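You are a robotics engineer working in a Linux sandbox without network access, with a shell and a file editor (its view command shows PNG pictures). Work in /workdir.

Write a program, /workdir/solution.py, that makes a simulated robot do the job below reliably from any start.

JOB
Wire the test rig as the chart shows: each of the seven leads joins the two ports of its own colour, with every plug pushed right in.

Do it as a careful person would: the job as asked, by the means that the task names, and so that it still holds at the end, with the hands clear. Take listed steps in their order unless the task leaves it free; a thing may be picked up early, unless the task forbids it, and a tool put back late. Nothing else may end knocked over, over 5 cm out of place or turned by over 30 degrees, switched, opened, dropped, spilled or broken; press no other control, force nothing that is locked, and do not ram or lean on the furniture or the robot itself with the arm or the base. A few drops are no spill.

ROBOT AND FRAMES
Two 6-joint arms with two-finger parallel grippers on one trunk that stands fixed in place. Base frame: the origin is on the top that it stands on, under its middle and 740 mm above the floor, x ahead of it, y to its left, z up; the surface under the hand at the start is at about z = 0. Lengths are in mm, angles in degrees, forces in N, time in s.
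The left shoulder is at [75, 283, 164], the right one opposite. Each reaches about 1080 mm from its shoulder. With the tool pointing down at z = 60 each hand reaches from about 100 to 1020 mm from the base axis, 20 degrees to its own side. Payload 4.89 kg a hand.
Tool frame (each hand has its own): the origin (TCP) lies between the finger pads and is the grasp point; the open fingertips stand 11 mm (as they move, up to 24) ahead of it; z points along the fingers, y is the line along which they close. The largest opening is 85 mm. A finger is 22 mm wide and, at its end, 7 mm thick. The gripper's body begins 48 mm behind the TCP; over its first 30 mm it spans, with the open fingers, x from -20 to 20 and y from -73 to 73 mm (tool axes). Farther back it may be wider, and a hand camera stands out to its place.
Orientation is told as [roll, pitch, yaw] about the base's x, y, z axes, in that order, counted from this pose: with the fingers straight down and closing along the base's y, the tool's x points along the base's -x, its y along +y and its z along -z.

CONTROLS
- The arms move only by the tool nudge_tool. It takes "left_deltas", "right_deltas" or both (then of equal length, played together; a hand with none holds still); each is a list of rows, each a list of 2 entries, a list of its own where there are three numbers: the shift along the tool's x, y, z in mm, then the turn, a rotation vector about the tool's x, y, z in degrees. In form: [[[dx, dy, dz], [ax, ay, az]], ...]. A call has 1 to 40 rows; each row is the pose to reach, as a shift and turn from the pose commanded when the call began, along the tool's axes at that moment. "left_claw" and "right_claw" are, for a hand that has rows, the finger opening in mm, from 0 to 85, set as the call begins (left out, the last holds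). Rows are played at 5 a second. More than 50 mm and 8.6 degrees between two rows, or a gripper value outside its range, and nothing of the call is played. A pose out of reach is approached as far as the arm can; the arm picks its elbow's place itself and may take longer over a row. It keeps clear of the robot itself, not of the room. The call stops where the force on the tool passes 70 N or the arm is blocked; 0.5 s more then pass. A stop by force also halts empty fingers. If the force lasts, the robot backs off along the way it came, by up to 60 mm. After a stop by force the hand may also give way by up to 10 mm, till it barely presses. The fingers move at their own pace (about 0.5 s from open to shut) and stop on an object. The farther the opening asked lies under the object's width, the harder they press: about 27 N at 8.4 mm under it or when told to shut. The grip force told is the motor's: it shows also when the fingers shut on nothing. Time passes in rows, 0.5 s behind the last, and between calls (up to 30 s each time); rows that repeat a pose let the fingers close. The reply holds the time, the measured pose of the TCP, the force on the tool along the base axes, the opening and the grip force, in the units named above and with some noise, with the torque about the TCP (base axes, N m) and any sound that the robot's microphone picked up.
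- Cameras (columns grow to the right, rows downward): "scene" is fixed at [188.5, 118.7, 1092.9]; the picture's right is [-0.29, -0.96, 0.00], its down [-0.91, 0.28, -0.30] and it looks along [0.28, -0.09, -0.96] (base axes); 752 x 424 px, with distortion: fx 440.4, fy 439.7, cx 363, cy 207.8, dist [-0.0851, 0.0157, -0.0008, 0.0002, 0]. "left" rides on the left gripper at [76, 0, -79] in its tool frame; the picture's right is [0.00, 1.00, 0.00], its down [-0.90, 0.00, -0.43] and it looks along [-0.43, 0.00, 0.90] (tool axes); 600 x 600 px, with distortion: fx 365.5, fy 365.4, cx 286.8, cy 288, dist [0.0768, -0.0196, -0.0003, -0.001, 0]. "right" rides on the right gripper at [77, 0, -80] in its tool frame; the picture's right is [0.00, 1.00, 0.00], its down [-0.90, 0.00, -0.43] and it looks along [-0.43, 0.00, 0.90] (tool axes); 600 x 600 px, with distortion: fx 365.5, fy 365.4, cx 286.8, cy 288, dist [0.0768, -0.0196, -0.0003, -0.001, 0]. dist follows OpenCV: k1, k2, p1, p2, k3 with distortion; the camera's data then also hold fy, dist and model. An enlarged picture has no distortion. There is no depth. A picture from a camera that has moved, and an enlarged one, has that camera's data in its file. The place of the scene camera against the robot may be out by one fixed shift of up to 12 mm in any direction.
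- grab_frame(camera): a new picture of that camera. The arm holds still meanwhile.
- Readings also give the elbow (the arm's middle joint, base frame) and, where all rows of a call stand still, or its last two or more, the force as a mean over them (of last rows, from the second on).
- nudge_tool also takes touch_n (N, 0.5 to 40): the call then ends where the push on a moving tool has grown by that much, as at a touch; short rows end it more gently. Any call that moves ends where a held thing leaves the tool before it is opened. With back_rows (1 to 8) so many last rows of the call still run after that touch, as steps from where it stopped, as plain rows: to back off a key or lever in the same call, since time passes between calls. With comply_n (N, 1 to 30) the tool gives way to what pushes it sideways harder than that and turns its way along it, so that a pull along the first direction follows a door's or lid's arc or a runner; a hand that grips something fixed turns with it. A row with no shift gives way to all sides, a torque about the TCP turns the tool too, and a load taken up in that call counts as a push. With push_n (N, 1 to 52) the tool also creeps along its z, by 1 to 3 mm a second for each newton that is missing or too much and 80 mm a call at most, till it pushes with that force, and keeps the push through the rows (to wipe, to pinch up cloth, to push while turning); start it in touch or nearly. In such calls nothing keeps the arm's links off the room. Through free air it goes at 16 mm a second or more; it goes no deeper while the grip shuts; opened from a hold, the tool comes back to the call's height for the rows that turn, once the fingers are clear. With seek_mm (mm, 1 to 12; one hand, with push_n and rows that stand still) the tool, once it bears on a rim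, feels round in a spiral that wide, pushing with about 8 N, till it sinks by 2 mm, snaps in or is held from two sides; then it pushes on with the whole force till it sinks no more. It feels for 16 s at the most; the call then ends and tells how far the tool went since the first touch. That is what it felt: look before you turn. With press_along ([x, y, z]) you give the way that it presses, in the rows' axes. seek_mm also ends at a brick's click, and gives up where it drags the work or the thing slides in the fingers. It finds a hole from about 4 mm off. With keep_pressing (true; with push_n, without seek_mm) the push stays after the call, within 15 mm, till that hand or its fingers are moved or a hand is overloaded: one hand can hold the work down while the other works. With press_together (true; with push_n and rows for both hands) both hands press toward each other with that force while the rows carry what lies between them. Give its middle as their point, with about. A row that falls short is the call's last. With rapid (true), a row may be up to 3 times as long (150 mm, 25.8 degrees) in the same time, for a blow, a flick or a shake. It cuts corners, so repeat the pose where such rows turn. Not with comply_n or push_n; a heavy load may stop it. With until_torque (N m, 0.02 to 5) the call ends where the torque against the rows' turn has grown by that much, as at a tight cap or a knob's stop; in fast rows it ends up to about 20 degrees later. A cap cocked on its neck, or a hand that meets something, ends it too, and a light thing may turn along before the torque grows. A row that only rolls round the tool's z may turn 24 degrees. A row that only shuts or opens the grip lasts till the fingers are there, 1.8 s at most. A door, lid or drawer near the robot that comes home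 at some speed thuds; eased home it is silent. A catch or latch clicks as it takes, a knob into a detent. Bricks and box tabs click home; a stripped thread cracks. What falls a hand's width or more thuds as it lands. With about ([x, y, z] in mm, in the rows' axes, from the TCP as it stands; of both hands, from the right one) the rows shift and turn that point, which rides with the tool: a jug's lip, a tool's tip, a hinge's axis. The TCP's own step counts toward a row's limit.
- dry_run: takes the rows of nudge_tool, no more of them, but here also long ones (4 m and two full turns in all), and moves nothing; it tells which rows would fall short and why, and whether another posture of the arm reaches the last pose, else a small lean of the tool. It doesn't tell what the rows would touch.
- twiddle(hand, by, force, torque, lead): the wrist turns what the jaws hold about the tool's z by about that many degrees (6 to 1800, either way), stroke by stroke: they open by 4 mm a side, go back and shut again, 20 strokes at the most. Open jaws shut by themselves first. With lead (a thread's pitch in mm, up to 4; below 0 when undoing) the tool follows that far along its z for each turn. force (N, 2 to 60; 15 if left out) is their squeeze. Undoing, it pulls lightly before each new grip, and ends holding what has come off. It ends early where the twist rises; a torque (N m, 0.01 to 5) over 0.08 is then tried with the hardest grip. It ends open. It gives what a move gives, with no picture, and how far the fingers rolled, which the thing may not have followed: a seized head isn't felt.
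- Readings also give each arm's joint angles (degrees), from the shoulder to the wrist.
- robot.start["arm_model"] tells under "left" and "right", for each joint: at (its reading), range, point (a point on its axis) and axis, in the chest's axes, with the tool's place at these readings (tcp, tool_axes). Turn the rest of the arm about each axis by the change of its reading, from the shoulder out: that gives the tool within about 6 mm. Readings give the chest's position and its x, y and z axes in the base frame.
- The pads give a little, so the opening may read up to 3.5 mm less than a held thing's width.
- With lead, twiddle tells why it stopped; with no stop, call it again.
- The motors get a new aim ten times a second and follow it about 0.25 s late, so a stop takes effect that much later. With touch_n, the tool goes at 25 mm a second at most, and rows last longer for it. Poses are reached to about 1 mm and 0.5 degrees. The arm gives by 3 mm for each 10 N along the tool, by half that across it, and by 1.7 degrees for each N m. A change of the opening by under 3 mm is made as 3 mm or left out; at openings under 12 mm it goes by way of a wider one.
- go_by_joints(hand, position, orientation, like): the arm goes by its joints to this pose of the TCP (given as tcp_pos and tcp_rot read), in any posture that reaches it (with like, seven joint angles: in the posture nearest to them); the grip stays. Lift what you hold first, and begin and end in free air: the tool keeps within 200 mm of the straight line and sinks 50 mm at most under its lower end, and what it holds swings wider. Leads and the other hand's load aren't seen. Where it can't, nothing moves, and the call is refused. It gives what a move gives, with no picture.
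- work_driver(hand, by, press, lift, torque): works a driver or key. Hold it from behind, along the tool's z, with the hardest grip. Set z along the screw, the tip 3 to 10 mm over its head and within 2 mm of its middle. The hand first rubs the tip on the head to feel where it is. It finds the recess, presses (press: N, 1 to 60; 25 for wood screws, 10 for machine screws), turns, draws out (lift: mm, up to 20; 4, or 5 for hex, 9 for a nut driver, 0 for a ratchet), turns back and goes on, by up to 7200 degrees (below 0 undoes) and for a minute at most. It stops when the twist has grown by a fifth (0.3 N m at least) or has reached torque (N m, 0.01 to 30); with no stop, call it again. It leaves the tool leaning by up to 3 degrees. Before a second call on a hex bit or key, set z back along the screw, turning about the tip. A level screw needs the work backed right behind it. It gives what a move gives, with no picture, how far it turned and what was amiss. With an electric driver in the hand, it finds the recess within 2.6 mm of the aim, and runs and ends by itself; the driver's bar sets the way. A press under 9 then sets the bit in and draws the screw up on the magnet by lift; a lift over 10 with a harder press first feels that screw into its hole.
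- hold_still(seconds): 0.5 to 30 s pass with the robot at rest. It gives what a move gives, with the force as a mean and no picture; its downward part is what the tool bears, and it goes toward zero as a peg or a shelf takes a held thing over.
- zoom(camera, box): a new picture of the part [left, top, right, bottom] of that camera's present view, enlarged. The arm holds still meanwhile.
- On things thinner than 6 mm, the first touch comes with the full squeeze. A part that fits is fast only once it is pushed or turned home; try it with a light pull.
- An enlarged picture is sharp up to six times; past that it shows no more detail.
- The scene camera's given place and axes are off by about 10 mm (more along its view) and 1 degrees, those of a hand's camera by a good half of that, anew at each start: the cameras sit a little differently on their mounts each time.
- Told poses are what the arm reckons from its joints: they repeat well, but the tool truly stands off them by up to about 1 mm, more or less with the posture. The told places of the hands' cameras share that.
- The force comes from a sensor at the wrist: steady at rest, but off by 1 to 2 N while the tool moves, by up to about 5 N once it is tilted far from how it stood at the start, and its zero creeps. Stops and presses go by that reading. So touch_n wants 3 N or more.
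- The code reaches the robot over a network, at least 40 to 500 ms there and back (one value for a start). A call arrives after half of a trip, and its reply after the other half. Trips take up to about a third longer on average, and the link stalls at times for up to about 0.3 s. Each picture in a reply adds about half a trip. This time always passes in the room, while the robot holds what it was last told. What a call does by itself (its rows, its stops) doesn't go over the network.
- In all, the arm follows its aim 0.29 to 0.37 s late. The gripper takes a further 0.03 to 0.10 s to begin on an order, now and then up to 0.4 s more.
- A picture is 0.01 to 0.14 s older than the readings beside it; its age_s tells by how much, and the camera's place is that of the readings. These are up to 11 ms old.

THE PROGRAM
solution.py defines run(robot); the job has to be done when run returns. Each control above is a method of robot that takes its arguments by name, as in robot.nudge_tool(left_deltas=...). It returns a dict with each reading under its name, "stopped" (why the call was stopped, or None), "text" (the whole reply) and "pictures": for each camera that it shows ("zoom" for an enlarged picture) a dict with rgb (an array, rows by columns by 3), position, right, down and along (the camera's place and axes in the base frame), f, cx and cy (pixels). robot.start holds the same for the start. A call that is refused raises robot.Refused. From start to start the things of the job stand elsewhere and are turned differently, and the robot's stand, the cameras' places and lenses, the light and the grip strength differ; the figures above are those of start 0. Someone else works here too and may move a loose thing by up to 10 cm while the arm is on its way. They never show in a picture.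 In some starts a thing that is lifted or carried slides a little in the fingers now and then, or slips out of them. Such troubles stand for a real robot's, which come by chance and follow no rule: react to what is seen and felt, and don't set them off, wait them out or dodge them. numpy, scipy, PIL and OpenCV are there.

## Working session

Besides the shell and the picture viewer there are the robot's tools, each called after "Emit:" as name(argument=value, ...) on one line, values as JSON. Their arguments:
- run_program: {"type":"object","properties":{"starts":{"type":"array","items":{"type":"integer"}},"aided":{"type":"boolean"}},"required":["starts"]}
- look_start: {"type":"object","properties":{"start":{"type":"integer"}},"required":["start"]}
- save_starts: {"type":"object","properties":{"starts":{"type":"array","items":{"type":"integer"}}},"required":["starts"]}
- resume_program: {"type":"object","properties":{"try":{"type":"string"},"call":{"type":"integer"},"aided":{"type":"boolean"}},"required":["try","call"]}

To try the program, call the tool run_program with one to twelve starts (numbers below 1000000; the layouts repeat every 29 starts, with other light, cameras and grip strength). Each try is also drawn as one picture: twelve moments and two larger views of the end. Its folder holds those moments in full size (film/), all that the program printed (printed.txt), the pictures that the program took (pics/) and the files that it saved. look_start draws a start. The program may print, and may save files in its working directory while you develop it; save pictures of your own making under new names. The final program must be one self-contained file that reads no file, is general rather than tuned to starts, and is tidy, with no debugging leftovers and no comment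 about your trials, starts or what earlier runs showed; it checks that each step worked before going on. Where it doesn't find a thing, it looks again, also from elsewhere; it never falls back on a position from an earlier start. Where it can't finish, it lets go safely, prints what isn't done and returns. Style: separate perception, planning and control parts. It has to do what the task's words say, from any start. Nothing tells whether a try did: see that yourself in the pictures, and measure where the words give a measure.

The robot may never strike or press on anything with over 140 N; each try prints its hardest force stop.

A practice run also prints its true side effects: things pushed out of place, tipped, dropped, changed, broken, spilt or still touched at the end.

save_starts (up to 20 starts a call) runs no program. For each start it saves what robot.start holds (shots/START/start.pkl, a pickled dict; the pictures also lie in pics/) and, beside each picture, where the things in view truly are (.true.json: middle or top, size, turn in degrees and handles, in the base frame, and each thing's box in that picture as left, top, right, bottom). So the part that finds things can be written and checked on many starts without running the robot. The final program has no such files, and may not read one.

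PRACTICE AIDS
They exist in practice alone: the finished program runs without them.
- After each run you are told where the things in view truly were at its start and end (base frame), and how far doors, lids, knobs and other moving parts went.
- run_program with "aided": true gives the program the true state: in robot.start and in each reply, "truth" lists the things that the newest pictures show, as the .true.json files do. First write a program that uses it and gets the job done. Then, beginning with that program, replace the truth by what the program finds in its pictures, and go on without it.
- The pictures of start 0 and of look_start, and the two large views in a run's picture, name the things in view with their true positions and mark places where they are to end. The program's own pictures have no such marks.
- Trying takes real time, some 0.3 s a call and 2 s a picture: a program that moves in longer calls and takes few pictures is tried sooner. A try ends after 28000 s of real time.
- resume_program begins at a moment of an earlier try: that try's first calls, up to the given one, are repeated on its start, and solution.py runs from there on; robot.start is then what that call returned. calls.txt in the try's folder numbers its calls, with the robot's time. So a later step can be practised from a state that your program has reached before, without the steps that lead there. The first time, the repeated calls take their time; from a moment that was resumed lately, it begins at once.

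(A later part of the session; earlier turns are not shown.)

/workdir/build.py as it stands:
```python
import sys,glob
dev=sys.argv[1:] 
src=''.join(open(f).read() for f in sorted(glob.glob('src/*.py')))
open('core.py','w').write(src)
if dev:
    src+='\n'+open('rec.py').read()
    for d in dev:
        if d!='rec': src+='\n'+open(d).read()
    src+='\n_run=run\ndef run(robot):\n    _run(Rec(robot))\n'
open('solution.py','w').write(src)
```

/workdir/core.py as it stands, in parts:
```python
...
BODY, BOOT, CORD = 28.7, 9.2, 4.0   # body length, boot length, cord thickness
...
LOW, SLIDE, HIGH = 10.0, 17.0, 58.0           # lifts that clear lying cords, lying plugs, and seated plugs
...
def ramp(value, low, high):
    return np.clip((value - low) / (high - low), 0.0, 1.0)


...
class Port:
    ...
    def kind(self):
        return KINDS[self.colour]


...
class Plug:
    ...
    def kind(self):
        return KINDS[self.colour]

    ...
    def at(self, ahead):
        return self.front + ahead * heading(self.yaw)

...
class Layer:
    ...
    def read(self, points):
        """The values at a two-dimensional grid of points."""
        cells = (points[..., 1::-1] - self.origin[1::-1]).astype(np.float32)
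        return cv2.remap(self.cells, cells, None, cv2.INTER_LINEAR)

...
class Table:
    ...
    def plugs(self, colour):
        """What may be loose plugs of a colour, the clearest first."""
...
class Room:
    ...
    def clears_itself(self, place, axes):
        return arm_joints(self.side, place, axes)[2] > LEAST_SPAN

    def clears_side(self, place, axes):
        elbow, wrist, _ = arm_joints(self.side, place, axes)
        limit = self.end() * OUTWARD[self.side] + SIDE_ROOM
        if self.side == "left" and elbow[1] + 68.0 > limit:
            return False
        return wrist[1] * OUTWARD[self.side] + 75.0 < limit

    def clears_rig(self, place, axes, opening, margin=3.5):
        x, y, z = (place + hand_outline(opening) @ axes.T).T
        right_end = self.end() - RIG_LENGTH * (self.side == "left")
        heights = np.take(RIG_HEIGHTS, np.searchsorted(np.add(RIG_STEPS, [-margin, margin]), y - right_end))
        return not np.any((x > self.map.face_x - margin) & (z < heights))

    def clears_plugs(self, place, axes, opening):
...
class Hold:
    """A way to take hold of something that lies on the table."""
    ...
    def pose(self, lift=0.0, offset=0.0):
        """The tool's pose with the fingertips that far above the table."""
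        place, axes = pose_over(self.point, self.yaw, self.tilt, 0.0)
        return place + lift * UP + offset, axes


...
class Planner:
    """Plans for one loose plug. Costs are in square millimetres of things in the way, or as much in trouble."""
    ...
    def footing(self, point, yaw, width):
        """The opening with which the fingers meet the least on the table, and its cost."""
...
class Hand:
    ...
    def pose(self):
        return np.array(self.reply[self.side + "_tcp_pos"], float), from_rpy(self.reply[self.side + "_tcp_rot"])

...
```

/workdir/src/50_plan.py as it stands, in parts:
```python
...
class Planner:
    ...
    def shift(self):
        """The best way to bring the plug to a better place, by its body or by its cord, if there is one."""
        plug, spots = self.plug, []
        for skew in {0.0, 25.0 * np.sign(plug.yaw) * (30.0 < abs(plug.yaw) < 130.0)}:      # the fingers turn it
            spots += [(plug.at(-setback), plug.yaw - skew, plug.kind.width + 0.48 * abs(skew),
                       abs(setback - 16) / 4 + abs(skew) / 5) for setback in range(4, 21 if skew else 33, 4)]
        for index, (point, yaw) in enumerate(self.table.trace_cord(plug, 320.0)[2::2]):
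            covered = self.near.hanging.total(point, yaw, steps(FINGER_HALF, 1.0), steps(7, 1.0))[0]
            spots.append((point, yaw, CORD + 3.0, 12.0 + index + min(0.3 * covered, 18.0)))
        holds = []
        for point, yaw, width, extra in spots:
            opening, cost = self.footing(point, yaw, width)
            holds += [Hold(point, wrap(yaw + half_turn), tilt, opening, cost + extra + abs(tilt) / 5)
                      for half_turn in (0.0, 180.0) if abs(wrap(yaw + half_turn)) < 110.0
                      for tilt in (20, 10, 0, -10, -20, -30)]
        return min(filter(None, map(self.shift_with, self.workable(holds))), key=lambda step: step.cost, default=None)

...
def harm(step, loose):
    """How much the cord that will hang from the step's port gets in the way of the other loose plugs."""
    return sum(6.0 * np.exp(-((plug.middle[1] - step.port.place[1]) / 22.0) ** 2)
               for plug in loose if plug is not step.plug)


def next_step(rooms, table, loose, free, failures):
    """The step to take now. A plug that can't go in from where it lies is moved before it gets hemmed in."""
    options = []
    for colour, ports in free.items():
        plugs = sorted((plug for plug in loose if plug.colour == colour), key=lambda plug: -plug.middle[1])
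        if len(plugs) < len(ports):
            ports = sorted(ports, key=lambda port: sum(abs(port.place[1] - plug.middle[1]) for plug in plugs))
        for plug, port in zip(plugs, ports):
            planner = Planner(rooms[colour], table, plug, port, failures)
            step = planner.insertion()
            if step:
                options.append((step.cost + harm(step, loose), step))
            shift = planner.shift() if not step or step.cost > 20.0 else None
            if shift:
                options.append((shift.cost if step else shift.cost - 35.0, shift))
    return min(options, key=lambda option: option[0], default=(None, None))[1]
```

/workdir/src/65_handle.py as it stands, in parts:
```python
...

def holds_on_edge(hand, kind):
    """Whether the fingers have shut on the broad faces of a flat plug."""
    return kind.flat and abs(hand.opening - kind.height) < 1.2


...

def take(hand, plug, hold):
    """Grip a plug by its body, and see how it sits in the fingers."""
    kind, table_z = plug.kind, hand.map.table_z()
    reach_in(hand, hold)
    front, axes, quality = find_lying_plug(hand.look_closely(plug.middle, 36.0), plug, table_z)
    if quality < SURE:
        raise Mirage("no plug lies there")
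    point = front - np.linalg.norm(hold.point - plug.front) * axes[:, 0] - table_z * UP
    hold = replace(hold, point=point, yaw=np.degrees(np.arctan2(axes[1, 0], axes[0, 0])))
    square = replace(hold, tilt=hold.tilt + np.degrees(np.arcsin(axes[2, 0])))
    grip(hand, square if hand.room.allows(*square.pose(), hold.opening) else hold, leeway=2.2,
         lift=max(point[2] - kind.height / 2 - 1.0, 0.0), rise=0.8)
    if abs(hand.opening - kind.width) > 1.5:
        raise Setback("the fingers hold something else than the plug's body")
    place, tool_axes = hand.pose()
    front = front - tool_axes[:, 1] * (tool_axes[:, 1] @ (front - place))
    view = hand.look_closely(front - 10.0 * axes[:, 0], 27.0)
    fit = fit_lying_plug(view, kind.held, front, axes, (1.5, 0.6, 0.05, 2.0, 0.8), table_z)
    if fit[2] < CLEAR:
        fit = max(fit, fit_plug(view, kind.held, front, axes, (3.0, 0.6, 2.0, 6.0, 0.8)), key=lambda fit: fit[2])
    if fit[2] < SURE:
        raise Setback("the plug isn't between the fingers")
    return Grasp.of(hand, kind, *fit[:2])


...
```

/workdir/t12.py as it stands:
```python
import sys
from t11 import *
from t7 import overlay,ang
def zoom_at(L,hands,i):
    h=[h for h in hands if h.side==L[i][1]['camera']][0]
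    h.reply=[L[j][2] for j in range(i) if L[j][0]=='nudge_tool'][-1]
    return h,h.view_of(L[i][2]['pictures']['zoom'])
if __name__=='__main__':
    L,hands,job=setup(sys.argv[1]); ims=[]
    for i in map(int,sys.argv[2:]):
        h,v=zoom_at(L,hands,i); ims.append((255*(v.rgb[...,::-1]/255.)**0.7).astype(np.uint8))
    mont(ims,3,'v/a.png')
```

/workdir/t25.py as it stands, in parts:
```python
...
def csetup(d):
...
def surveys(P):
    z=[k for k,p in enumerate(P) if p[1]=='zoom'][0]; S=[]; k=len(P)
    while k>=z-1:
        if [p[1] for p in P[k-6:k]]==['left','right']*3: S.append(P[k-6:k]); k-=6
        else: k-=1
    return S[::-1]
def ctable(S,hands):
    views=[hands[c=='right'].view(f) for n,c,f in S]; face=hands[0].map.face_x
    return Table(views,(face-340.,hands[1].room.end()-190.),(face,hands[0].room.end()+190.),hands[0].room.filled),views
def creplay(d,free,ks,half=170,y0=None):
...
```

```bash
cd /workdir && python3 - <<'EOF'
import re
p='src/65_handle.py'
s=open(p).read()
a=s.index('def holds_on_edge'); b=s.index('def take(')
s=s[:a]+s[b:]
open(p,'w').write(s)
EOF
python3 build.py && python3 - <<'EOF'
from t25 import *
for d in ('runs/037_start165','runs/037_start162'):
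    P,hands,job=csetup(d); S=surveys(P)
    order=sorted(job.ports,key=lambda p:p.place[1])
    print(d,hands[0].map.face_x,[(i,p.colour,round(p.place[1])) for i,p in enumerate(order)])
    for k,s in enumerate(S[:22]):
        nxt=S[k+1][0][0] if k+1<len(S) else 10**6
        zs=[]
        for n,c,f in P:
            if s[-1][0]<n<nxt:
                q=json.load(open(f)); zs.append((c,np.round(q['position']).astype(int).tolist()))
        print(k,s[-1][0],zs[:4])
EOF
```

```text
runs/037_start165 508.78917650736906 [(0, 'green', -338), (1, 'blue', -231), (2, 'blue', -136), (3, 'green', -93), (4, 'red', -52), (5, 'white', -12), (6, 'yellow', 28), (7, 'red', 100), (8, 'white', 140), (9, 'yellow', 180), (10, 'purple', 222), (11, 'black', 264), (12, 'black', 348), (13, 'purple', 435)]
0 111 [('zoom', [328, -39, 105]), ('zoom', [330, -39, 89]), ('zoom', [378, -53, 126])]
1 146 [('zoom', [239, 139, 106]), ('zoom', [241, 140, 88]), ('zoom', [376, -10, 126])]
2 184 [('zoom', [300, -172, 104]), ('zoom', [302, -170, 90]), ('zoom', [379, -136, 125])]
3 216 [('zoom', [356, -244, 105]), ('zoom', [360, -244, 90]), ('zoom', [374, -93, 126])]
4 251 [('zoom', [332, -247, 106]), ('zoom', [334, -249, 90]), ('zoom', [374, -337, 127])]
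5 286 [('zoom', [339, 488, 105]), ('zoom', [342, 486, 92]), ('zoom', [379, 437, 126])]
6 319 [('zoom', [356, 202, 104]), ('zoom', [359, 202, 91]), ('zoom', [378, 263, 126])]
7 351 [('zoom', [364, 133, 105]), ('zoom', [363, 132, 89]), ('zoom', [378, 30, 127])]
8 384 [('zoom', [340, 296, 104]), ('zoom', [341, 297, 90]), ('zoom', [377, 347, 126])]
9 414 [('zoom', [371, 164, 104]), ('zoom', [371, 163, 88]), ('zoom', [377, 180, 125])]
10 446 [('zoom', [303, 422, 104]), ('zoom', [306, 422, 91]), ('zoom', [378, 223, 126])]
11 475 [('zoom', [323, 22, 105]), ('zoom', [329, 25, 93]), ('zoom', [376, 140, 124])]
12 507 [('zoom', [322, 7, 105]), ('zoom', [323, 6, 88]), ('zoom', [378, 98, 124])]
13 541 []
14 564 []
15 587 []
16 610 [('zoom', [376, -163, 90]), ('zoom', [382, -231, 141])]
17 630 []
18 646 []
19 661 []
20 685 []
21 701 []
runs/037_start162 410.74078908459524 [(0, 'green', -388), (1, 'blue', -282), (2, 'blue', -187), (3, 'green', -144), (4, 'red', -103), (5, 'white', -62), (6, 'yellow', -22), (7, 'red', 49), (8, 'white', 90), (9, 'yellow', 130), (10, 'purple', 172), (11, 'black', 214), (12, 'black', 299), (13, 'purple', 386)]
0 137 [('zoom', [222, -102, 105]), ('zoom', [223, -101, 88]), ('zoom', [278, -102, 125])]
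1 170 [('zoom', [266, -32, 105]), ('zoom', [265, -33, 89]), ('zoom', [279, 49, 125])]
2 205 [('zoom', [258, 64, 104]), ('zoom', [258, 62, 90]), ('zoom', [276, -23, 127])]
3 236 [('zoom', [185, 205, 111]), ('zoom', [186, 204, 97]), ('zoom', [287, 298, 132])]
4 269 [('zoom', [272, -374, 111]), ('zoom', [275, -374, 97]), ('zoom', [280, -389, 133])]
5 302 [('zoom', [255, 114, 104]), ('zoom', [255, 112, 89]), ('zoom', [280, 131, 126])]
6 333 [('zoom', [277, 392, 111]), ('zoom', [278, 393, 97]), ('zoom', [286, 172, 133])]
7 366 [('zoom', [232, 10, 105]), ('zoom', [243, -9, 89]), ('zoom', [280, -63, 125])]
8 395 [('zoom', [269, -308, 111]), ('zoom', [271, -308, 96]), ('zoom', [280, -145, 131])]
9 426 [('zoom', [214, 20, 104]), ('zoom', [215, 19, 91]), ('zoom', [280, 89, 128])]
10 456 [('zoom', [233, 201, 104]), ('zoom', [232, 198, 91]), ('zoom', [278, 216, 128])]
11 491 []
12 515 [('zoom', [178, -116, 96]), ('zoom', [180, -118, 81]), ('zoom', [266, -281, 116])]
13 546 [('zoom', [255, -257, 105]), ('zoom', [270, -249, 99]), ('zoom', [286, -187, 128])]
14 576 []
15 586 [('zoom', [283, 387, 143])]
16 597 []
17 607 []
18 616 []
19 626 [('zoom', [284, 387, 141])]
20 637 []
21 647 []
```

```bash
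cd /workdir && python3 - <<'EOF'
from t25 import *
allp=set(range(14))
seq=[4,5,2,3,0,13,11,6,12,9,10,8,7]
ks=[0,2,3,5,13,14,15,16,17]
free=[sorted(allp-set(seq[:k])) for k in ks]
creplay('runs/037_start165',free,ks,half=150,y0=-200)
EOF
```

```text
70 surveys [111, 146, 184, 216, 251, 286, 319, 351, 384, 414, 446, 475, 507, 541, 564, 587, 610, 630, 646, 661, 685, 701, 717, 732, 748, 763, 779, 794, 817, 833, 848, 864, 879, 895, 910, 926, 941, 956, 972, 987]
0 {'yellow': [(array([479., 132.]), 0, 0.94), (array([474., 195.]), 0, 0.9)], 'red': [(array([418.,  60.]), 18, 0.93), (array([438.,  -3.]), 18, 0.93)], 'blue': [(array([ 404., -200.]), 20, 0.93), (array([ 410., -142.]), 15, 0.93)], 'green': [(array([ 418., -355.]), -19, 0.91), (array([ 439., -292.]), -16, 0.88)], 'purple': [(array([440., 430.]), -30, 0.96), (array([406., 372.]), -30, 0.95)], 'black': [(array([462., 247.]), 24, 0.93), (array([448., 309.]), 26, 0.92)], 'white': [(array([346.,  92.]), -23, 0.71), (array([358., 144.]), -19, 0.7)]}
   -> ('red', 'port -52', array([420.1,  -8.8,   5.7]), 18, 12, array([0., 0., 0.]), np.float64(0.5))
2 {'red': [(array([420.,  68.]), 32, 0.93), (array([ 302., -109.]), -64, 0.37)], 'yellow': [(array([479., 132.]), 0, 0.94), (array([473., 196.]), 0, 0.9)], 'blue': [(array([ 404., -200.]), 20, 0.93), (array([ 411., -142.]), 15, 0.93)], 'green': [(array([ 418., -355.]), -19, 0.92), (array([ 439., -292.]), -16, 0.88)], 'purple': [(array([440., 430.]), -30, 0.96), (array([406., 372.]), -30, 0.95)], 'black': [(array([449., 309.]), 24, 0.93), (array([462., 248.]), 23, 0.92)], 'white': [(array([373., 174.]), 49, 0.73)]}
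   -> ('blue', 'port -136', array([ 392.2, -147.2,    5. ]), 15, 12, array([0., 0., 0.]), np.float64(0.5))
3 {'red': [(array([420.,  68.]), 32, 0.93), (array([ 303., -110.]), -63, 0.37)], 'yellow': [(array([479., 132.]), 0, 0.93), (array([474., 195.]), 0, 0.89)], 'blue': [(array([ 456., -219.]), -1, 0.94)], 'green': [(array([ 411., -356.]), -37, 0.89), (array([ 453., -307.]), -33, 0.88)], 'purple': [(array([439., 430.]), -30, 0.96), (array([406., 372.]), -30, 0.95)], 'black': [(array([449., 309.]), 24, 0.94), (array([462., 248.]), 23, 0.92)], 'white': [(array([373., 174.]), 49, 0.71)]}
   -> ('green', 'port -93', array([ 436.9, -296.8,    4.5]), -33, 12, array([0., 0., 0.]), np.float64(0.5))
5 {'red': [(array([420.,  68.]), 32, 0.93), (array([ 474., -124.]), 158, 0.51)], 'yellow': [(array([479., 132.]), 0, 0.95), (array([473., 195.]), 0, 0.9)], 'blue': [(array([ 500., -153.]), -15, 0.68)], 'purple': [(array([440., 429.]), -30, 0.96), (array([406., 372.]), -30, 0.94)], 'black': [(array([449., 309.]), 24, 0.92), (array([462., 247.]), 23, 0.92)], 'white': [(array([373., 173.]), 49, 0.72)]}
   -> ('purple', 'port 435', array([423.2, 438.9,   4.5]), -30, 12, array([0., 0., 0.]), np.float64(0.5))
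13 {'blue': [(array([ 499., -153.]), -15, 0.67)]}
   -> ('blue', array([-40., -40.,   0.]), array([ 442.9, -139.2,    2. ]), -9, 0, array([ -9. , -18.8,   0. ]), np.float64(56.5))
14 {'blue': [(array([ 499., -182.]), -27, 0.76)]}
   -> ('blue', array([-40., -30.,   0.]), array([ 439.1, -154.7,    2. ]), -18, 0, array([-9.5, -9.5,  0. ]), np.float64(38.6))
15 {'blue': [(array([ 500., -197.]), -28, 0.77)]}
   -> ('blue', array([-40., -30.,   0.]), array([ 433. , -164.6,    2. ]), -22, 0, array([-10.1,  -8.9,   0. ]), np.float64(39.9))
16 {'blue': [(array([ 479., -237.]), -36, 0.63)]}
   -> ('blue', 'port -231', array([ 463.7, -226.2,    5. ]), -36, 21, array([-0.4, 20. ,  0. ]), np.float64(5.8))
17 {'blue': [(array([ 475., -245.]), -47, 0.83)]}
   -> ('blue', 'port -231', array([ 455.6, -224.1,    5. ]), -47, 21, array([-1.8, -9.8,  0. ]), np.float64(7.8))
```

View /workdir/v/a.png

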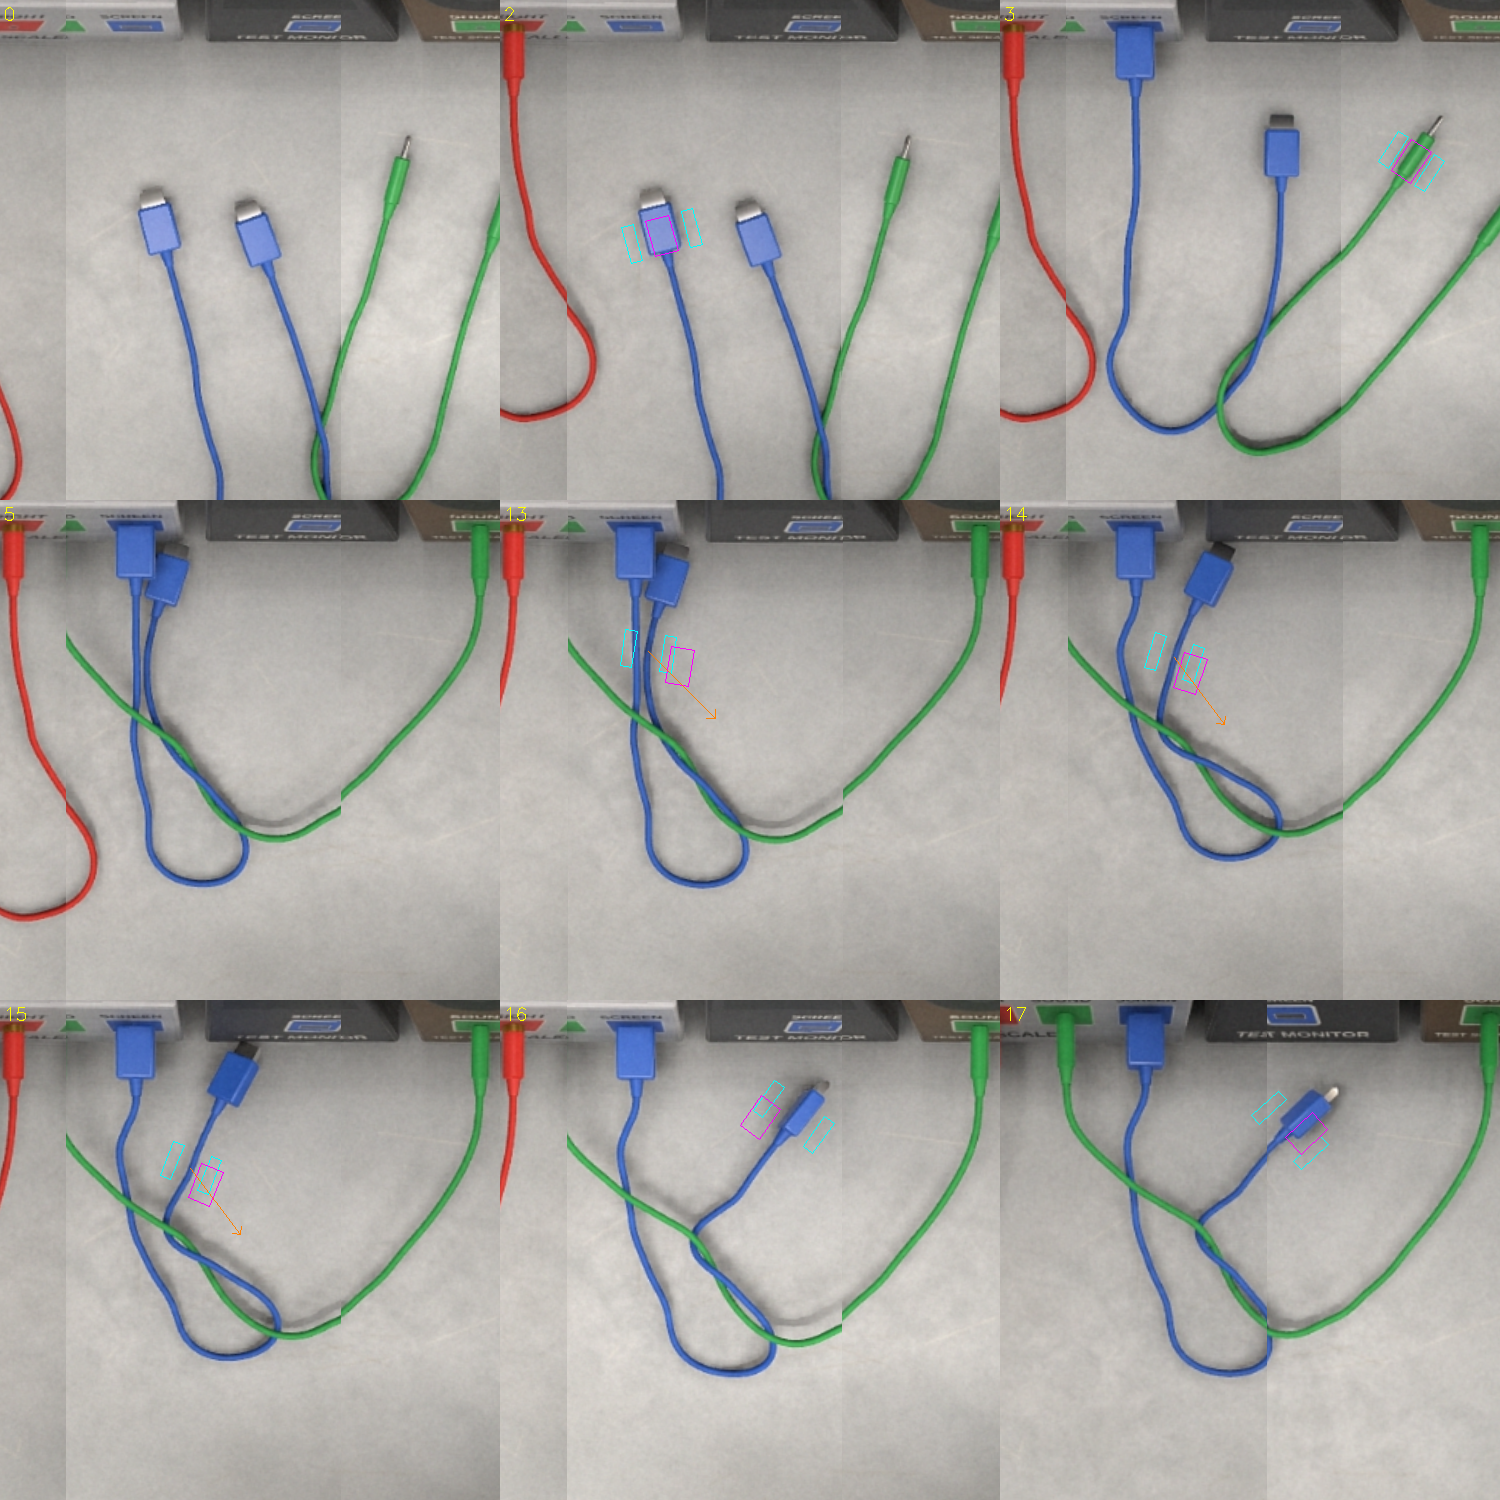

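```bash
cd /workdir && nproc && cat dev.py | head -60 && cat runs/033_start118/notes.txt | head -40; cat t20.py
```

```text
2
import pickle as _pk2, time as _tm
np.set_printoptions(precision=1,suppress=True,linewidth=220)
_out=open('notes.txt','w'); _N=[0]; _H=[]
def _say(*a): print('%4d'%_N[0],*a,file=_out,flush=True)
_put0=Rec._put
def _put(s,n,kw,r): _N[0]+=n!='start'; _put0(s,n,kw,r)
Rec._put=_put
def _ang(a): return np.array([np.degrees(np.arcsin(a[2,0])),np.degrees(np.arctan2(a[1,0],a[0,0]))])
def _wrap(name,after,owner=None):
    f=getattr(owner,name) if owner else globals()[name]
    def g(*a,**k):
        try: r=f(*a,**k)
        except Setback as e: _say(' !',name,str(e)[:90]); raise
        after(r,*a); return r
    if owner: setattr(owner,name,g)
    else: globals()[name]=g
def _cal(r,hands):
    _H[:]=hands
    _pk2.dump({h.side:(h.map.mount,[(p.colour,p.place,len(p.sightings)) for p in h.map.ports]) for h in hands},open('cal.pkl','wb'))
    _say('cal',[(h.side,round(h.map.table_z(),2),h.map.lacks(SERVES[h.side],3)) for h in hands])
_wrap('find_ports',_cal)
def _plan(s,job,table):
    _pk2.dump((_N[0],[job.ports.index(p) for p in job.filled]),open('state.pkl','ab'))
    if not s: return _say('no step')
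    h=s.hold; _say('STEP t%.0f'%_H[0].reply['time_s'],s.plug.colour,s.plug.front[:2],'yaw %.0f sc %.2f'%(s.plug.yaw,s.plug.score),('-> %.0f'%s.port.place[1]) if s.port else ('SHIFT',s.goal.point-h.point),'tilt',h.tilt,'open %.0f cost %.1f sb %.0f'%(h.opening,s.cost,np.linalg.norm(h.point-s.plug.front)),'entry',h.entry[:2])
_wrap('plan',_plan,Job)
_wrap('find_lying_plug',lambda r,v,p,*_:_say('  find',turn(p.yaw*UP).T@(r[0]-p.front),_ang(r[1])-[0,p.yaw],'q%.2f'%r[2]))
_wrap('fit_lying_plug',lambda r,v,k,f,a,*_:k.dent and _say('  fit',a.T@(r[0]-f),_ang(r[1])-[0,_ang(a)[1]],'q%.2f'%r[2]))
_wrap('grip',lambda r,h,hold,*_:_say('  grip z %.1f w %.1f tilt %.0f'%(h.pose()[0][2]-hold.pose()[0][2],h.opening,hold.tilt),h.reply[h.side+'_finger_force']))
_fits=[]
_wrap('fit_plug',lambda r,v,k,f,a,s:_fits.append((a.T@(r[0]-f),_ang(r[1])-_ang(a),round(r[2],2))))
_wrap('look_again',lambda r,h,g:_say('  again',_fits[-2][2],*_fits[-1],'SLID' if r is not g else ''))
_wrap('start_in',lambda r,h,g,p:_say('  start %.1f'%g.depth(h,p),h.force))
_wrap('seek',lambda r,h:_say('  SEEK',h.force,h.reply['stopped']),Hand)
_gs=Hand.give_slack
def _give(s): _say(' ! SLACK',s.aim,s.force,(s.reply['stopped'] or '')[:60]); _gs(s)
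Hand.give_slack=_give
_mv=Hand.move; _tr=[]
def _move(s,*p,**k):
    r=_mv(s,*p,**k); _tr.append(round(-s.force[0])); return r
Hand.move=_move
_ph=push_home
def push_home(h,g,p):
    _tr.clear(); r=_ph(h,g,p); _say('  push',_tr[:-2],'over %.1f'%(g.depth(h,p)+6-g.kind.pin_length),h.sounds,'' if r else 'NOSNAP'); return r
_wrap('fit_plug_in_port',lambda r,v,p:_say('  port',p.colour,'%.0f'%p.place[1],*((r[0]-p.place,_ang(r[1])) if r else ['EMPTY']),'q%.2f'%max(f[2] for f in _fits[-5:])))
for _n in('plug_in','shift_plug','push_again','look_at_port'): _wrap(_n,lambda *a:None)
  81 cal [('left', 0.21, 0.25, []), ('right', 0.15, 1.03, [])]
  90 STEP t158 green [ 386.8 -285.6] yaw -22 sc 0.90 -> -288 tilt 12 open 19 cost 0.5 sb 19 entry [0. 0.]
  96   find [ 0.1 -0.6  1. ] [-0.8 -0.4] q0.52
 100   grip z 1.2 w 9.1 tilt 11 32.7
 101   fit [ 0.3 -0.5  0. ] [-0.8  0.2] q0.57
 108   again 0.57 [-0.6 -0.1  0.4] [-0.2 -0.3] 0.57 
 109   start 5.0 [-5.   2.7 -0.7]
 113   push [10, 16] over 1.4 ['snap'] 
 122 STEP t244 blue [401.9 -98. ] yaw -11 sc 0.94 -> -87 tilt 12 open 30 cost 0.5 sb 19 entry [0. 0.]
 128   find [-0.4 -0.6  1. ] [-1.  -0.3] q0.56
 132   grip z 0.9 w 20.0 tilt 11 32.8
 133   fit [ 0.6 -0.4  0. ] [-0.7 -0.1] q0.61
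 137   again 0.58 [ 0.3 -0.1 -0.1] [-0.6 -0.1] 0.57 
 138   start 2.9 [-9.7  0.5  3.2]
 142   push [10, 17] over 0.2 ['snap'] 
 151 STEP t318 black [407.3 324.7] yaw 1 sc 0.92 -> 400 tilt 12 open 20 cost 0.5 sb 19 entry [0. 0.]
 156   find [-0.2 -0.6  0.3] [-0.9  0.1] q0.59
 160   grip z 1.4 w 9.9 tilt 11 32.6
 161   fit [-0.1  1.2 -0. ] [-1.1 -0.2] q0.69
 168   again 0.69 [ 0.6 -0.1 -0.2] [0.3 0. ] 0.69 
 170   SEEK [-0.5 -0.7  0.5] stopped in row 3 (left hand): it sank and bears again, or is held from two sides; the commanded pose is now the measured one
 171   start 3.7 [-6.6 -1.1  2.6]
 176   push [21, 17, 23] over 0.6 ['snap'] 
 185 STEP t399 black [409.  253.5] yaw -22 sc 0.92 -> 316 tilt 12 open 20 cost 0.5 sb 19 entry [0. 0.]
 190   find [ 0.5 -1.7  0.3] [-0.9 -1.2] q0.64
 194   grip z 1.2 w 9.9 tilt 11 33.3
 195   fit [-0.   0.9 -0. ] [-1.2  0.5] q0.67
 199   again 0.69 [ 0.2  0.2 -0.1] [ 0.  -0.3] 0.69 
 200   start 2.9 [-10.5   1.4   2.7]
 204   push [14, 20] over 0.3 ['snap'] 
 213 STEP t464 purple [429.4 443.6] yaw -1 sc 0.96 -> 274 tilt 12 open 26 cost 0.5 sb 19 entry [0. 0.]
 218   find [-0.8  0.   0.3] [-1.7  0.1] q0.53
 222   grip z 1.1 w 16.1 tilt 10 32.9
 223   fit [0.  1.1 0. ] [-1.6  0.2] q0.57
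 230   again 0.5 [0.6 0.2 3.9] [9.3 0.2] 0.52 
 232   SEEK [-0.2  0.1  0.3] stopped in row 3 (left hand): it sank and bears again, or is held from two sides; the commanded pose is now the measured one
 233  ! start_in the pin doesn't find the hole
 238  ! plug_in the pin doesn't find the hole
 247 STEP t560 purple [427.9 508. ] yaw 18 sc 0.96 -> 487 tilt 12 open 26 cost 0.5 sb 19 entry [0. 0.]
 252   find [-0.5 -0.4  0.3] [-1.4 -0.6] q0.54
# replay the planner: t20.py RUN call...
from t12 import *
def states(d):
    out={}
    with open(d+'/state.pkl','rb') as f:
        while True:
            try: n,fl=pickle.load(f); out[n]=fl
            except EOFError: return out
def replay(d,calls,draw=True,half=210):
    L,hands,job=setup(d); S=states(d); ims=[]
    for i in calls:
        job.filled.clear(); job.filled.update(job.ports[k] for k in S[i])
        T,views=table_at(L,hands,i); t=time.time()
        free={}
        for p in job.ports:
            if p not in job.filled: free.setdefault(p.colour,[]).append(p)
        print(i,{c:[(p.front[:2].round(),round(p.yaw),round(p.score,2)) for p in T.plugs(c)[:3]] for c in free})
        s=job.plan(T); print('   ->',s and (s.plug.colour,'port' if s.port else s.goal.point-s.hold.point,s.hold.point,round(s.hold.yaw),s.hold.tilt,round(s.cost,1)),'%.1fs'%(time.time()-t))
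        c=s.plug.colour if s else list(free)[0]; pl=T.plugs(c)
        im,g,P=photo(views,hands,0.7,pl[0].front[1]-50 if pl else None,half)
        if pl:
            for q,_ in T.trace_cord(pl[0],300): cv2.circle(im,P(q),1,(0,255,0),-1)
        if s: draw_step(im,P,s)
        ims.append(im)
    mont(ims,3,'v/a.png'); return L,hands,job,T
if __name__=='__main__': replay('runs/'+sys.argv[1],list(map(int,sys.argv[2:])))
```

```bash
cd /workdir && cat > t27.py <<'EOF'
import glob,re,collections
C=collections.Counter(); costs=collections.defaultdict(list)
for f in sorted(glob.glob('runs/0[23]*/notes.txt')):
    run=f.split('/')[1]
    if not (26<=int(run[:3])<=30 or run[:3]=='033'): continue
    L=open(f).read().split('\n'); done=collections.Counter(); last=None; lastcol=None; gap={}
    n=0; seq=[]
    for l in L:
        m=re.search(r'STEP t\d+ (\w+) .*?(SHIFT|->).*cost ([\d.]+)',l)
        if m:
            c=m.group(1); last=c
            since=n-gap[c] if c in gap else None
            key=('first' if since is None else 'second at once' if since==0 else 'second later')
            C[key,m.group(2)]+=1
            if m.group(2)=='->': costs[key].append(float(m.group(3)))
            else: C['shiftcol',c]+=1
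            seq.append(c[0:2]+('*' if m.group(2)=='SHIFT' else ''))
        if ' push [' in l and last:
            n+=1; gap.setdefault(last,n); last=None
    print(run,' '.join(seq))
print(C)
import numpy as np
for k,v in costs.items(): print(k,len(v),np.percentile(v,[50,75,90,97]))
EOF
python3 t27.py
```

```text
026_start1 pu ye bl pu bl re wh ye wh re bl bl gr gr
026_start3 ye wh gr gr wh bl re ye pu bl bl pu re* re bl bl* bl
026_start34 bl* bl* wh re wh ye bl ye re pu pu gr gr bl* bl bl* bl bl
026_start46 bl* re bl bl gr re ye ye* ye wh pu wh gr wh wh* wh* wh pu* pu* pu* pu bl* bl* bl bl
027_start11 re wh ye ye wh gr gr pu pu bl bl bl re* re bl bl
027_start12 bl bl pu pu gr ye wh re re bl gr bl ye wh
027_start13 gr pu bl bl ye pu re wh ye wh gr bl bl re
027_start14 bl* bl gr* gr re ye pu gr re wh ye bl pu pu wh bl* bl bl* bl* bl* bl
027_start15 bl* bl gr* ye pu bl re re gr gr* wh gr ye wh pu bl bl
027_start16 bl gr ye pu wh ye wh re bl gr bl re bl pu pu bl bl bl* bl bl
027_start19 pu gr bl bl bl re wh re gr ye ye pu bl wh* wh
027_start4 pu ye wh bl ye re wh re gr gr bl bl bl pu
027_start56 pu* bl* gr bl pu ye pu bl wh ye wh re gr bl re* re* re* bl* re* re* re* re* bl* bl re* re
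027_start6 bl* gr bl pu ye bl re bl bl ye wh re wh gr* gr pu* pu* pu* pu* pu
027_start8 wh re wh ye pu ye re bl gr gr* gr pu bl bl bl ye
027_start9 pu wh ye ye* bl re wh pu bl gr gr re bl ye* ye bl bl* bl
028_start20 re wh bl gr pu gr bl ye ye pu bl wh re bl* bl
028_start21 bl wh gr re gr re wh ye ye* pu bl ye bl pu bl
028_start22 bl* bl* bl* bl* pu bl ye gr bl bl re gr wh re wh ye bl pu ye
028_start25 bl* bl* gr pu bl ye wh re bl gr bl ye re pu bl wh re
028_start28 ye wh re gr ye re bl gr pu bl wh bl pu bl pu
028_start31 gr bl bl bl pu ye pu ye bl re gr wh re wh
028_start36 bl gr ye pu gr* gr bl re wh bl ye wh re ye bl pu* pu
028_start39 re wh gr gr bl re ye ye pu pu bl wh bl bl
028_start47 gr pu ye bl wh pu bl bl re bl gr ye re wh
028_start52 pu bl bl gr ye bl* pu wh wh ye re re bl* bl bl gr
028_start53 gr bl ye ye pu pu bl bl bl re wh gr* gr re wh* wh
028_start55 pu bl gr ye wh ye gr re wh re pu bl bl bl
030_start29 bl* bl bl bl ye pu wh gr ye re wh re gr bl pu pu pu* pu
030_start32 ye wh gr gr wh bl re ye pu bl bl pu re* re bl* bl
030_start35 bl* gr bl pu ye bl re bl bl gr* gr ye wh re wh pu* pu* pu* pu* pu* pu* pu* pu* pu* pu* pu
030_start38 pu wh ye ye* bl re wh pu bl re gr gr bl ye* ye* ye bl bl bl* bl bl* bl
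030_start43 bl* bl gr* gr re ye pu gr re wh ye bl pu bl wh bl* bl* bl bl bl bl* bl* bl
030_start45 bl gr pu ye wh ye wh re bl gr bl re bl pu pu
030_start50 bl wh gr re gr re wh ye pu ye bl bl pu bl
030_start51 bl* bl* bl* pu bl ye gr bl re gr wh re wh bl bl ye pu
030_start63 bl* bl* wh re re wh bl gr ye gr ye pu pu bl* bl* bl* bl* bl bl* bl* bl* bl* bl bl
030_start75 bl* re bl bl gr re ye wh ye* ye pu wh gr wh* wh* wh pu* pu* pu* pu bl* bl* bl bl bl* bl
030_start82 gr gr* bl ye pu ye pu bl bl bl re gr wh re wh* wh
030_start85 pu* bl* gr bl pu ye pu bl wh ye wh re gr bl* bl bl* re* re* re* re* re* re* bl* bl re
033_start116 bl bl bl ye pu pu* pu wh gr ye re wh bl re gr
033_start118 gr bl bl bl pu pu ye ye pu* gr wh pu bl re re wh* wh
033_start121 bl* bl* wh re wh bl re ye ye pu pu gr gr bl* bl* bl bl bl* bl* bl* bl* bl bl bl* bl
033_start122 bl* gr bl pu ye bl re bl bl ye gr* gr re wh wh pu* pu* pu* pu* pu* pu
033_start125 pu wh ye ye* bl re wh bl gr gr pu bl bl re ye* ye* ye
033_start126 re wh gr gr bl re ye ye pu pu bl wh bl bl
033_start130 bl* bl gr* gr re ye pu gr re wh ye bl pu bl wh bl* bl* bl* bl* bl* bl* bl bl bl* bl* bl* bl* bl* bl* bl bl bl* bl* bl bl
033_start132 bl gr pu ye wh ye wh re bl gr bl re bl pu pu
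033_start133 bl* re ye bl gr pu gr wh ye wh bl pu* pu* pu pu* pu* pu* re* re pu* pu pu bl* bl* bl bl* bl
033_start136 re wh bl gr gr pu bl re ye ye pu bl wh bl* bl
033_start139 pu bl ye bl* wh bl gr wh ye re re bl bl* pu bl gr bl* bl bl bl* bl* bl* bl* bl* bl
033_start143 pu* bl* gr bl pu wh ye ye pu wh re bl gr bl re* pu pu re* re* re* re* bl* bl re* re
Counter({('first', '->'): 376, ('second later', '->'): 313, ('second later', 'SHIFT'): 106, ('second at once', '->'): 82, ('first', 'SHIFT'): 66, ('shiftcol', 'blue'): 57, ('shiftcol', 'black'): 43, ('shiftcol', 'purple'): 38, ('shiftcol', 'red'): 24, ('second at once', 'SHIFT'): 21, ('shiftcol', 'green'): 12, ('shiftcol', 'yellow'): 11, ('shiftcol', 'white'): 8})
first 376 [0.5  0.5  2.3  5.25]
second later 313 [ 0.7    2.8   11.96  19.268]
second at once 82 [ 0.65   2.05   5.55  11.552]
```

```bash
cd /workdir && python3 - <<'EOF'
p='src/50_plan.py'
s=open(p).read()
s=s.replace("""            spots.append((point, yaw, CORD + 3.0, 12.0 + index + min(0.3 * covered, 18.0)))
""","""            twisting = 12.0 * plug.kind.flat        # a pull may stand a flat plug on its edge
            spots.append((point, yaw, CORD + 3.0, 12.0 + twisting + index + min(0.3 * covered, 18.0)))
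""")
s=s.replace("for tilt in (20, 10, 0, -10, -20, -30)]","for tilt in (40, 30, 20, 10, 0, -10, -20, -30)]")
s=s.replace('''def next_step(''','''def urgency(plug, port, last):
    """How much a plug stands to lose by waiting: work on other leads drags it on toward the rig."""
    return (7.0 * ramp(plug.front[0] - port.place[0], -80.0, -50.0) + 2.0 * last) * (1.0 + 0.5 * plug.kind.flat)


def next_step(''')
s=s.replace("options.append((step.cost + harm(step, loose), step))","options.append((step.cost + harm(step, loose) - urgency(plug, port, len(ports) == 1), step))")
open(p,'w').write(s)
EOF
python3 build.py && python3 - <<'EOF' | grep -v "^[0-9]* {"
from t25 import *
allp=set(range(14))
seq=[4,5,2,3,0,13,11,6,12,9,10,8,7]
ks=[0,2,3,4,13,14,15]
free=[sorted(allp-set(seq[:k])) for k in ks]
creplay('runs/037_start165',free,ks,half=150,y0=-200)
EOF
```

```text
70 surveys [111, 146, 184, 216, 251, 286, 319, 351, 384, 414, 446, 475, 507, 541, 564, 587, 610, 630, 646, 661, 685, 701, 717, 732, 748, 763, 779, 794, 817, 833, 848, 864, 879, 895, 910, 926, 941, 956, 972, 987]
   -> ('black', 'port 264', array([444.9, 239.6,   5. ]), 24, 12, array([0., 0., 0.]), np.float64(0.5))
   -> ('black', 'port 264', array([444.8, 240.1,   5. ]), 23, 12, array([0., 0., 0.]), np.float64(0.5))
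   -> ('blue', 'port -231', array([ 437.5, -218.5,    5. ]), -1, 21, array([0., 0., 0.]), np.float64(2.8))
   -> ('black', 'port 264', array([444.9, 240.1,   5. ]), 24, 12, array([0., 0., 0.]), np.float64(0.5))
   -> ('blue', array([-40., -40.,   0.]), array([ 442.9, -139.2,    2. ]), -9, 0, array([ -9. , -18.8,   0. ]), np.float64(68.5))
   -> ('blue', array([-40., -30.,   0.]), array([ 439.1, -154.7,    2. ]), -18, 0, array([-9.5, -9.5,  0. ]), np.float64(50.6))
   -> ('blue', array([-40., -30.,   0.]), array([ 433. , -164.6,    2. ]), -22, 0, array([-10.1,  -8.9,   0. ]), np.float64(51.9))
```

```bash
cd /workdir && cat > t28.py <<'EOF'
from t25 import *
def why(d,k,free,col):
    P,hands,job=csetup(d); S=surveys(P); order=sorted(job.ports,key=lambda p:p.place[1])
    job.filled.update(p for i,p in enumerate(order) if i not in free)
    T,views=ctable(S[k],hands); plug=T.plugs(col)[0]; room=job.hand_for[col].room
    pl=Planner(room,T,plug,order[free[0]],[])
    print(d,k,plug.front,plug.yaw,room.map.face_x)
    for skew in (0,25*np.sign(plug.yaw)):
      for sb in (12,16,20,24,28,32):
        o,c=pl.footing(plug.at(-sb),plug.yaw-skew,plug.kind.width+0.48*abs(skew)); row=[]
        for tilt in (0,10,20,30,40):
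            h=Hold(plug.at(-sb),plug.yaw-skew,tilt,o); r=''
            for lift in (0,SLIDE):
                p=h.pose(lift)
                r+=''.join(ch for ch,ok in (('R',room.clears_rig(*p,o)),('I',room.clears_itself(*p)),('S',room.clears_side(*p)),('P',room.clears_plugs(*p,o))) if not ok)+'/'
            row.append(r.ljust(7))
        print('  ',skew,sb,o,round(c,1),*row)
if __name__=='__main__':
    why('runs/037_start165',14,[1],'blue'); why('runs/037_start165',15,[1],'blue'); why('runs/037_start162',14,[13],'purple')
EOF
python3 t28.py
```

```text
runs/037_start165 14 [ 498.9 -182.     5. ] -27.43420329007077 509.4602297016135
   0 12 24.0 186.8 RP/RP/  RP/RP/  RP/RP/  P/P/    P/P/   
   0 16 24.0 186.2 RP/RP/  RP/RP/  RP/RP/  P/P/    P/P/   
   0 20 24.0 161.5 RP/RP/  RP/RP/  RP/RP/  P/P/    P/P/   
   0 24 24.0 129.5 RP/RP/  RP/RP/  RP/RP/  P/P/    P/P/   
   0 28 24.0 97.5 RP/RP/  RP/RP/  P/P/    P/P/    P/P/   
   0 32 24.0 65.5 RP/RP/  RP/RP/  P/P/    P/P/    P/P/   
   -25.0 12 36.0 153.5 RP/RP/  RP/RP/  P/P/    P/P/    P/P/   
   -25.0 16 36.0 118.4 RP/RP/  RP/RP/  P/P/    P/P/    P/P/   
   -25.0 20 36.0 79.8 RP/RP/  RP/RP/  P/P/    P/P/    P/P/   
   -25.0 24 36.0 47.7 RP/RP/  RP/RP/  P/P/    P/P/    /P/    
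   -25.0 28 36.0 22.4 RP/RP/  RP/RP/  P/P/    P/P/    /P/    
   -25.0 32 42.0 4.2 RP/RP/  P/P/    P/P/    /P/     /P/    
runs/037_start165 15 [ 499.5 -196.5    5. ] -28.05987708702716 509.4602297016135
   0 12 24.0 9.0 RP/R/   RP/R/   RP/R/   RP/RP/  P/P/   
   0 16 24.0 4.7 RP/R/   RP/R/   RP/RP/  P/P/    P/P/   
   0 20 24.0 4.0 RP/R/   RP/R/   RP/RP/  P/P/    P/P/   
   0 24 27.0 2.1 RP/RP/  RP/RP/  RP/RP/  P/P/    P/P/   
   0 28 30.0 0.0 RP/RP/  RP/RP/  P/P/    P/P/    P/P/   
   0 32 30.0 0.0 RP/RP/  RP/RP/  P/P/    P/P/    P/P/   
   -25.0 12 36.0 41.6 RP/RP/  RP/RP/  P/P/    P//     P//    
   -25.0 16 36.0 15.8 RP/RP/  RP/RP/  P/P/    P//     P//    
   -25.0 20 42.0 0.0 RP/RP/  RP/RP/  P/P/    P/P/    P//    
   -25.0 24 42.0 0.0 RP/RP/  RP/RP/  P/P/    P/P/    P//    
   -25.0 28 42.0 0.0 RP/RP/  RP/RP/  P/P/    P/P/    //     
   -25.0 32 42.0 0.0 RP/RP/  P/P/    P/P/    P/P/    //     
runs/037_start162 14 [378.2 444.8   4.5] 53.377164826637426 410.74078908459524
   0 12 26.0 0.0 R/R/    R/R/    RI/RI/  RI/RI/  RI/RI/ 
   0 16 26.0 0.0 R/R/    R/R/    RI/RI/  RI/RI/  RI/RI/ 
   0 20 26.0 0.0 R/R/    R/R/    RI/RI/  RI/RI/  I/I/   
   0 24 26.0 0.0 R/R/    R/R/    RI/RI/  RI/RI/  I/I/   
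   0 28 26.0 0.0 R/R/    R/R/    RI/RI/  RI/RI/  I/I/   
   0 32 26.0 0.0 R/R/    R/R/    RI/RI/  I/I/    I/I/   
   25.0 12 38.0 0.0 R/R/    R/R/    I/I/    I/I/    IS/IS/ 
   25.0 16 38.0 0.0 R/R/    RI/R/   I/I/    I/I/    IS/IS/ 
   25.0 20 38.0 0.0 R/R/    RI/R/   I/I/    I/I/    IS/IS/ 
   25.0 24 38.0 0.0 R/R/    I//     I/I/    I/I/    IS/IS/ 
   25.0 28 38.0 0.0 R/R/    I//     I/I/    I/I/    IS/IS/ 
   25.0 32 38.0 0.0 R/R/    I//     I/I/    I/I/    IS/IS/ 
```

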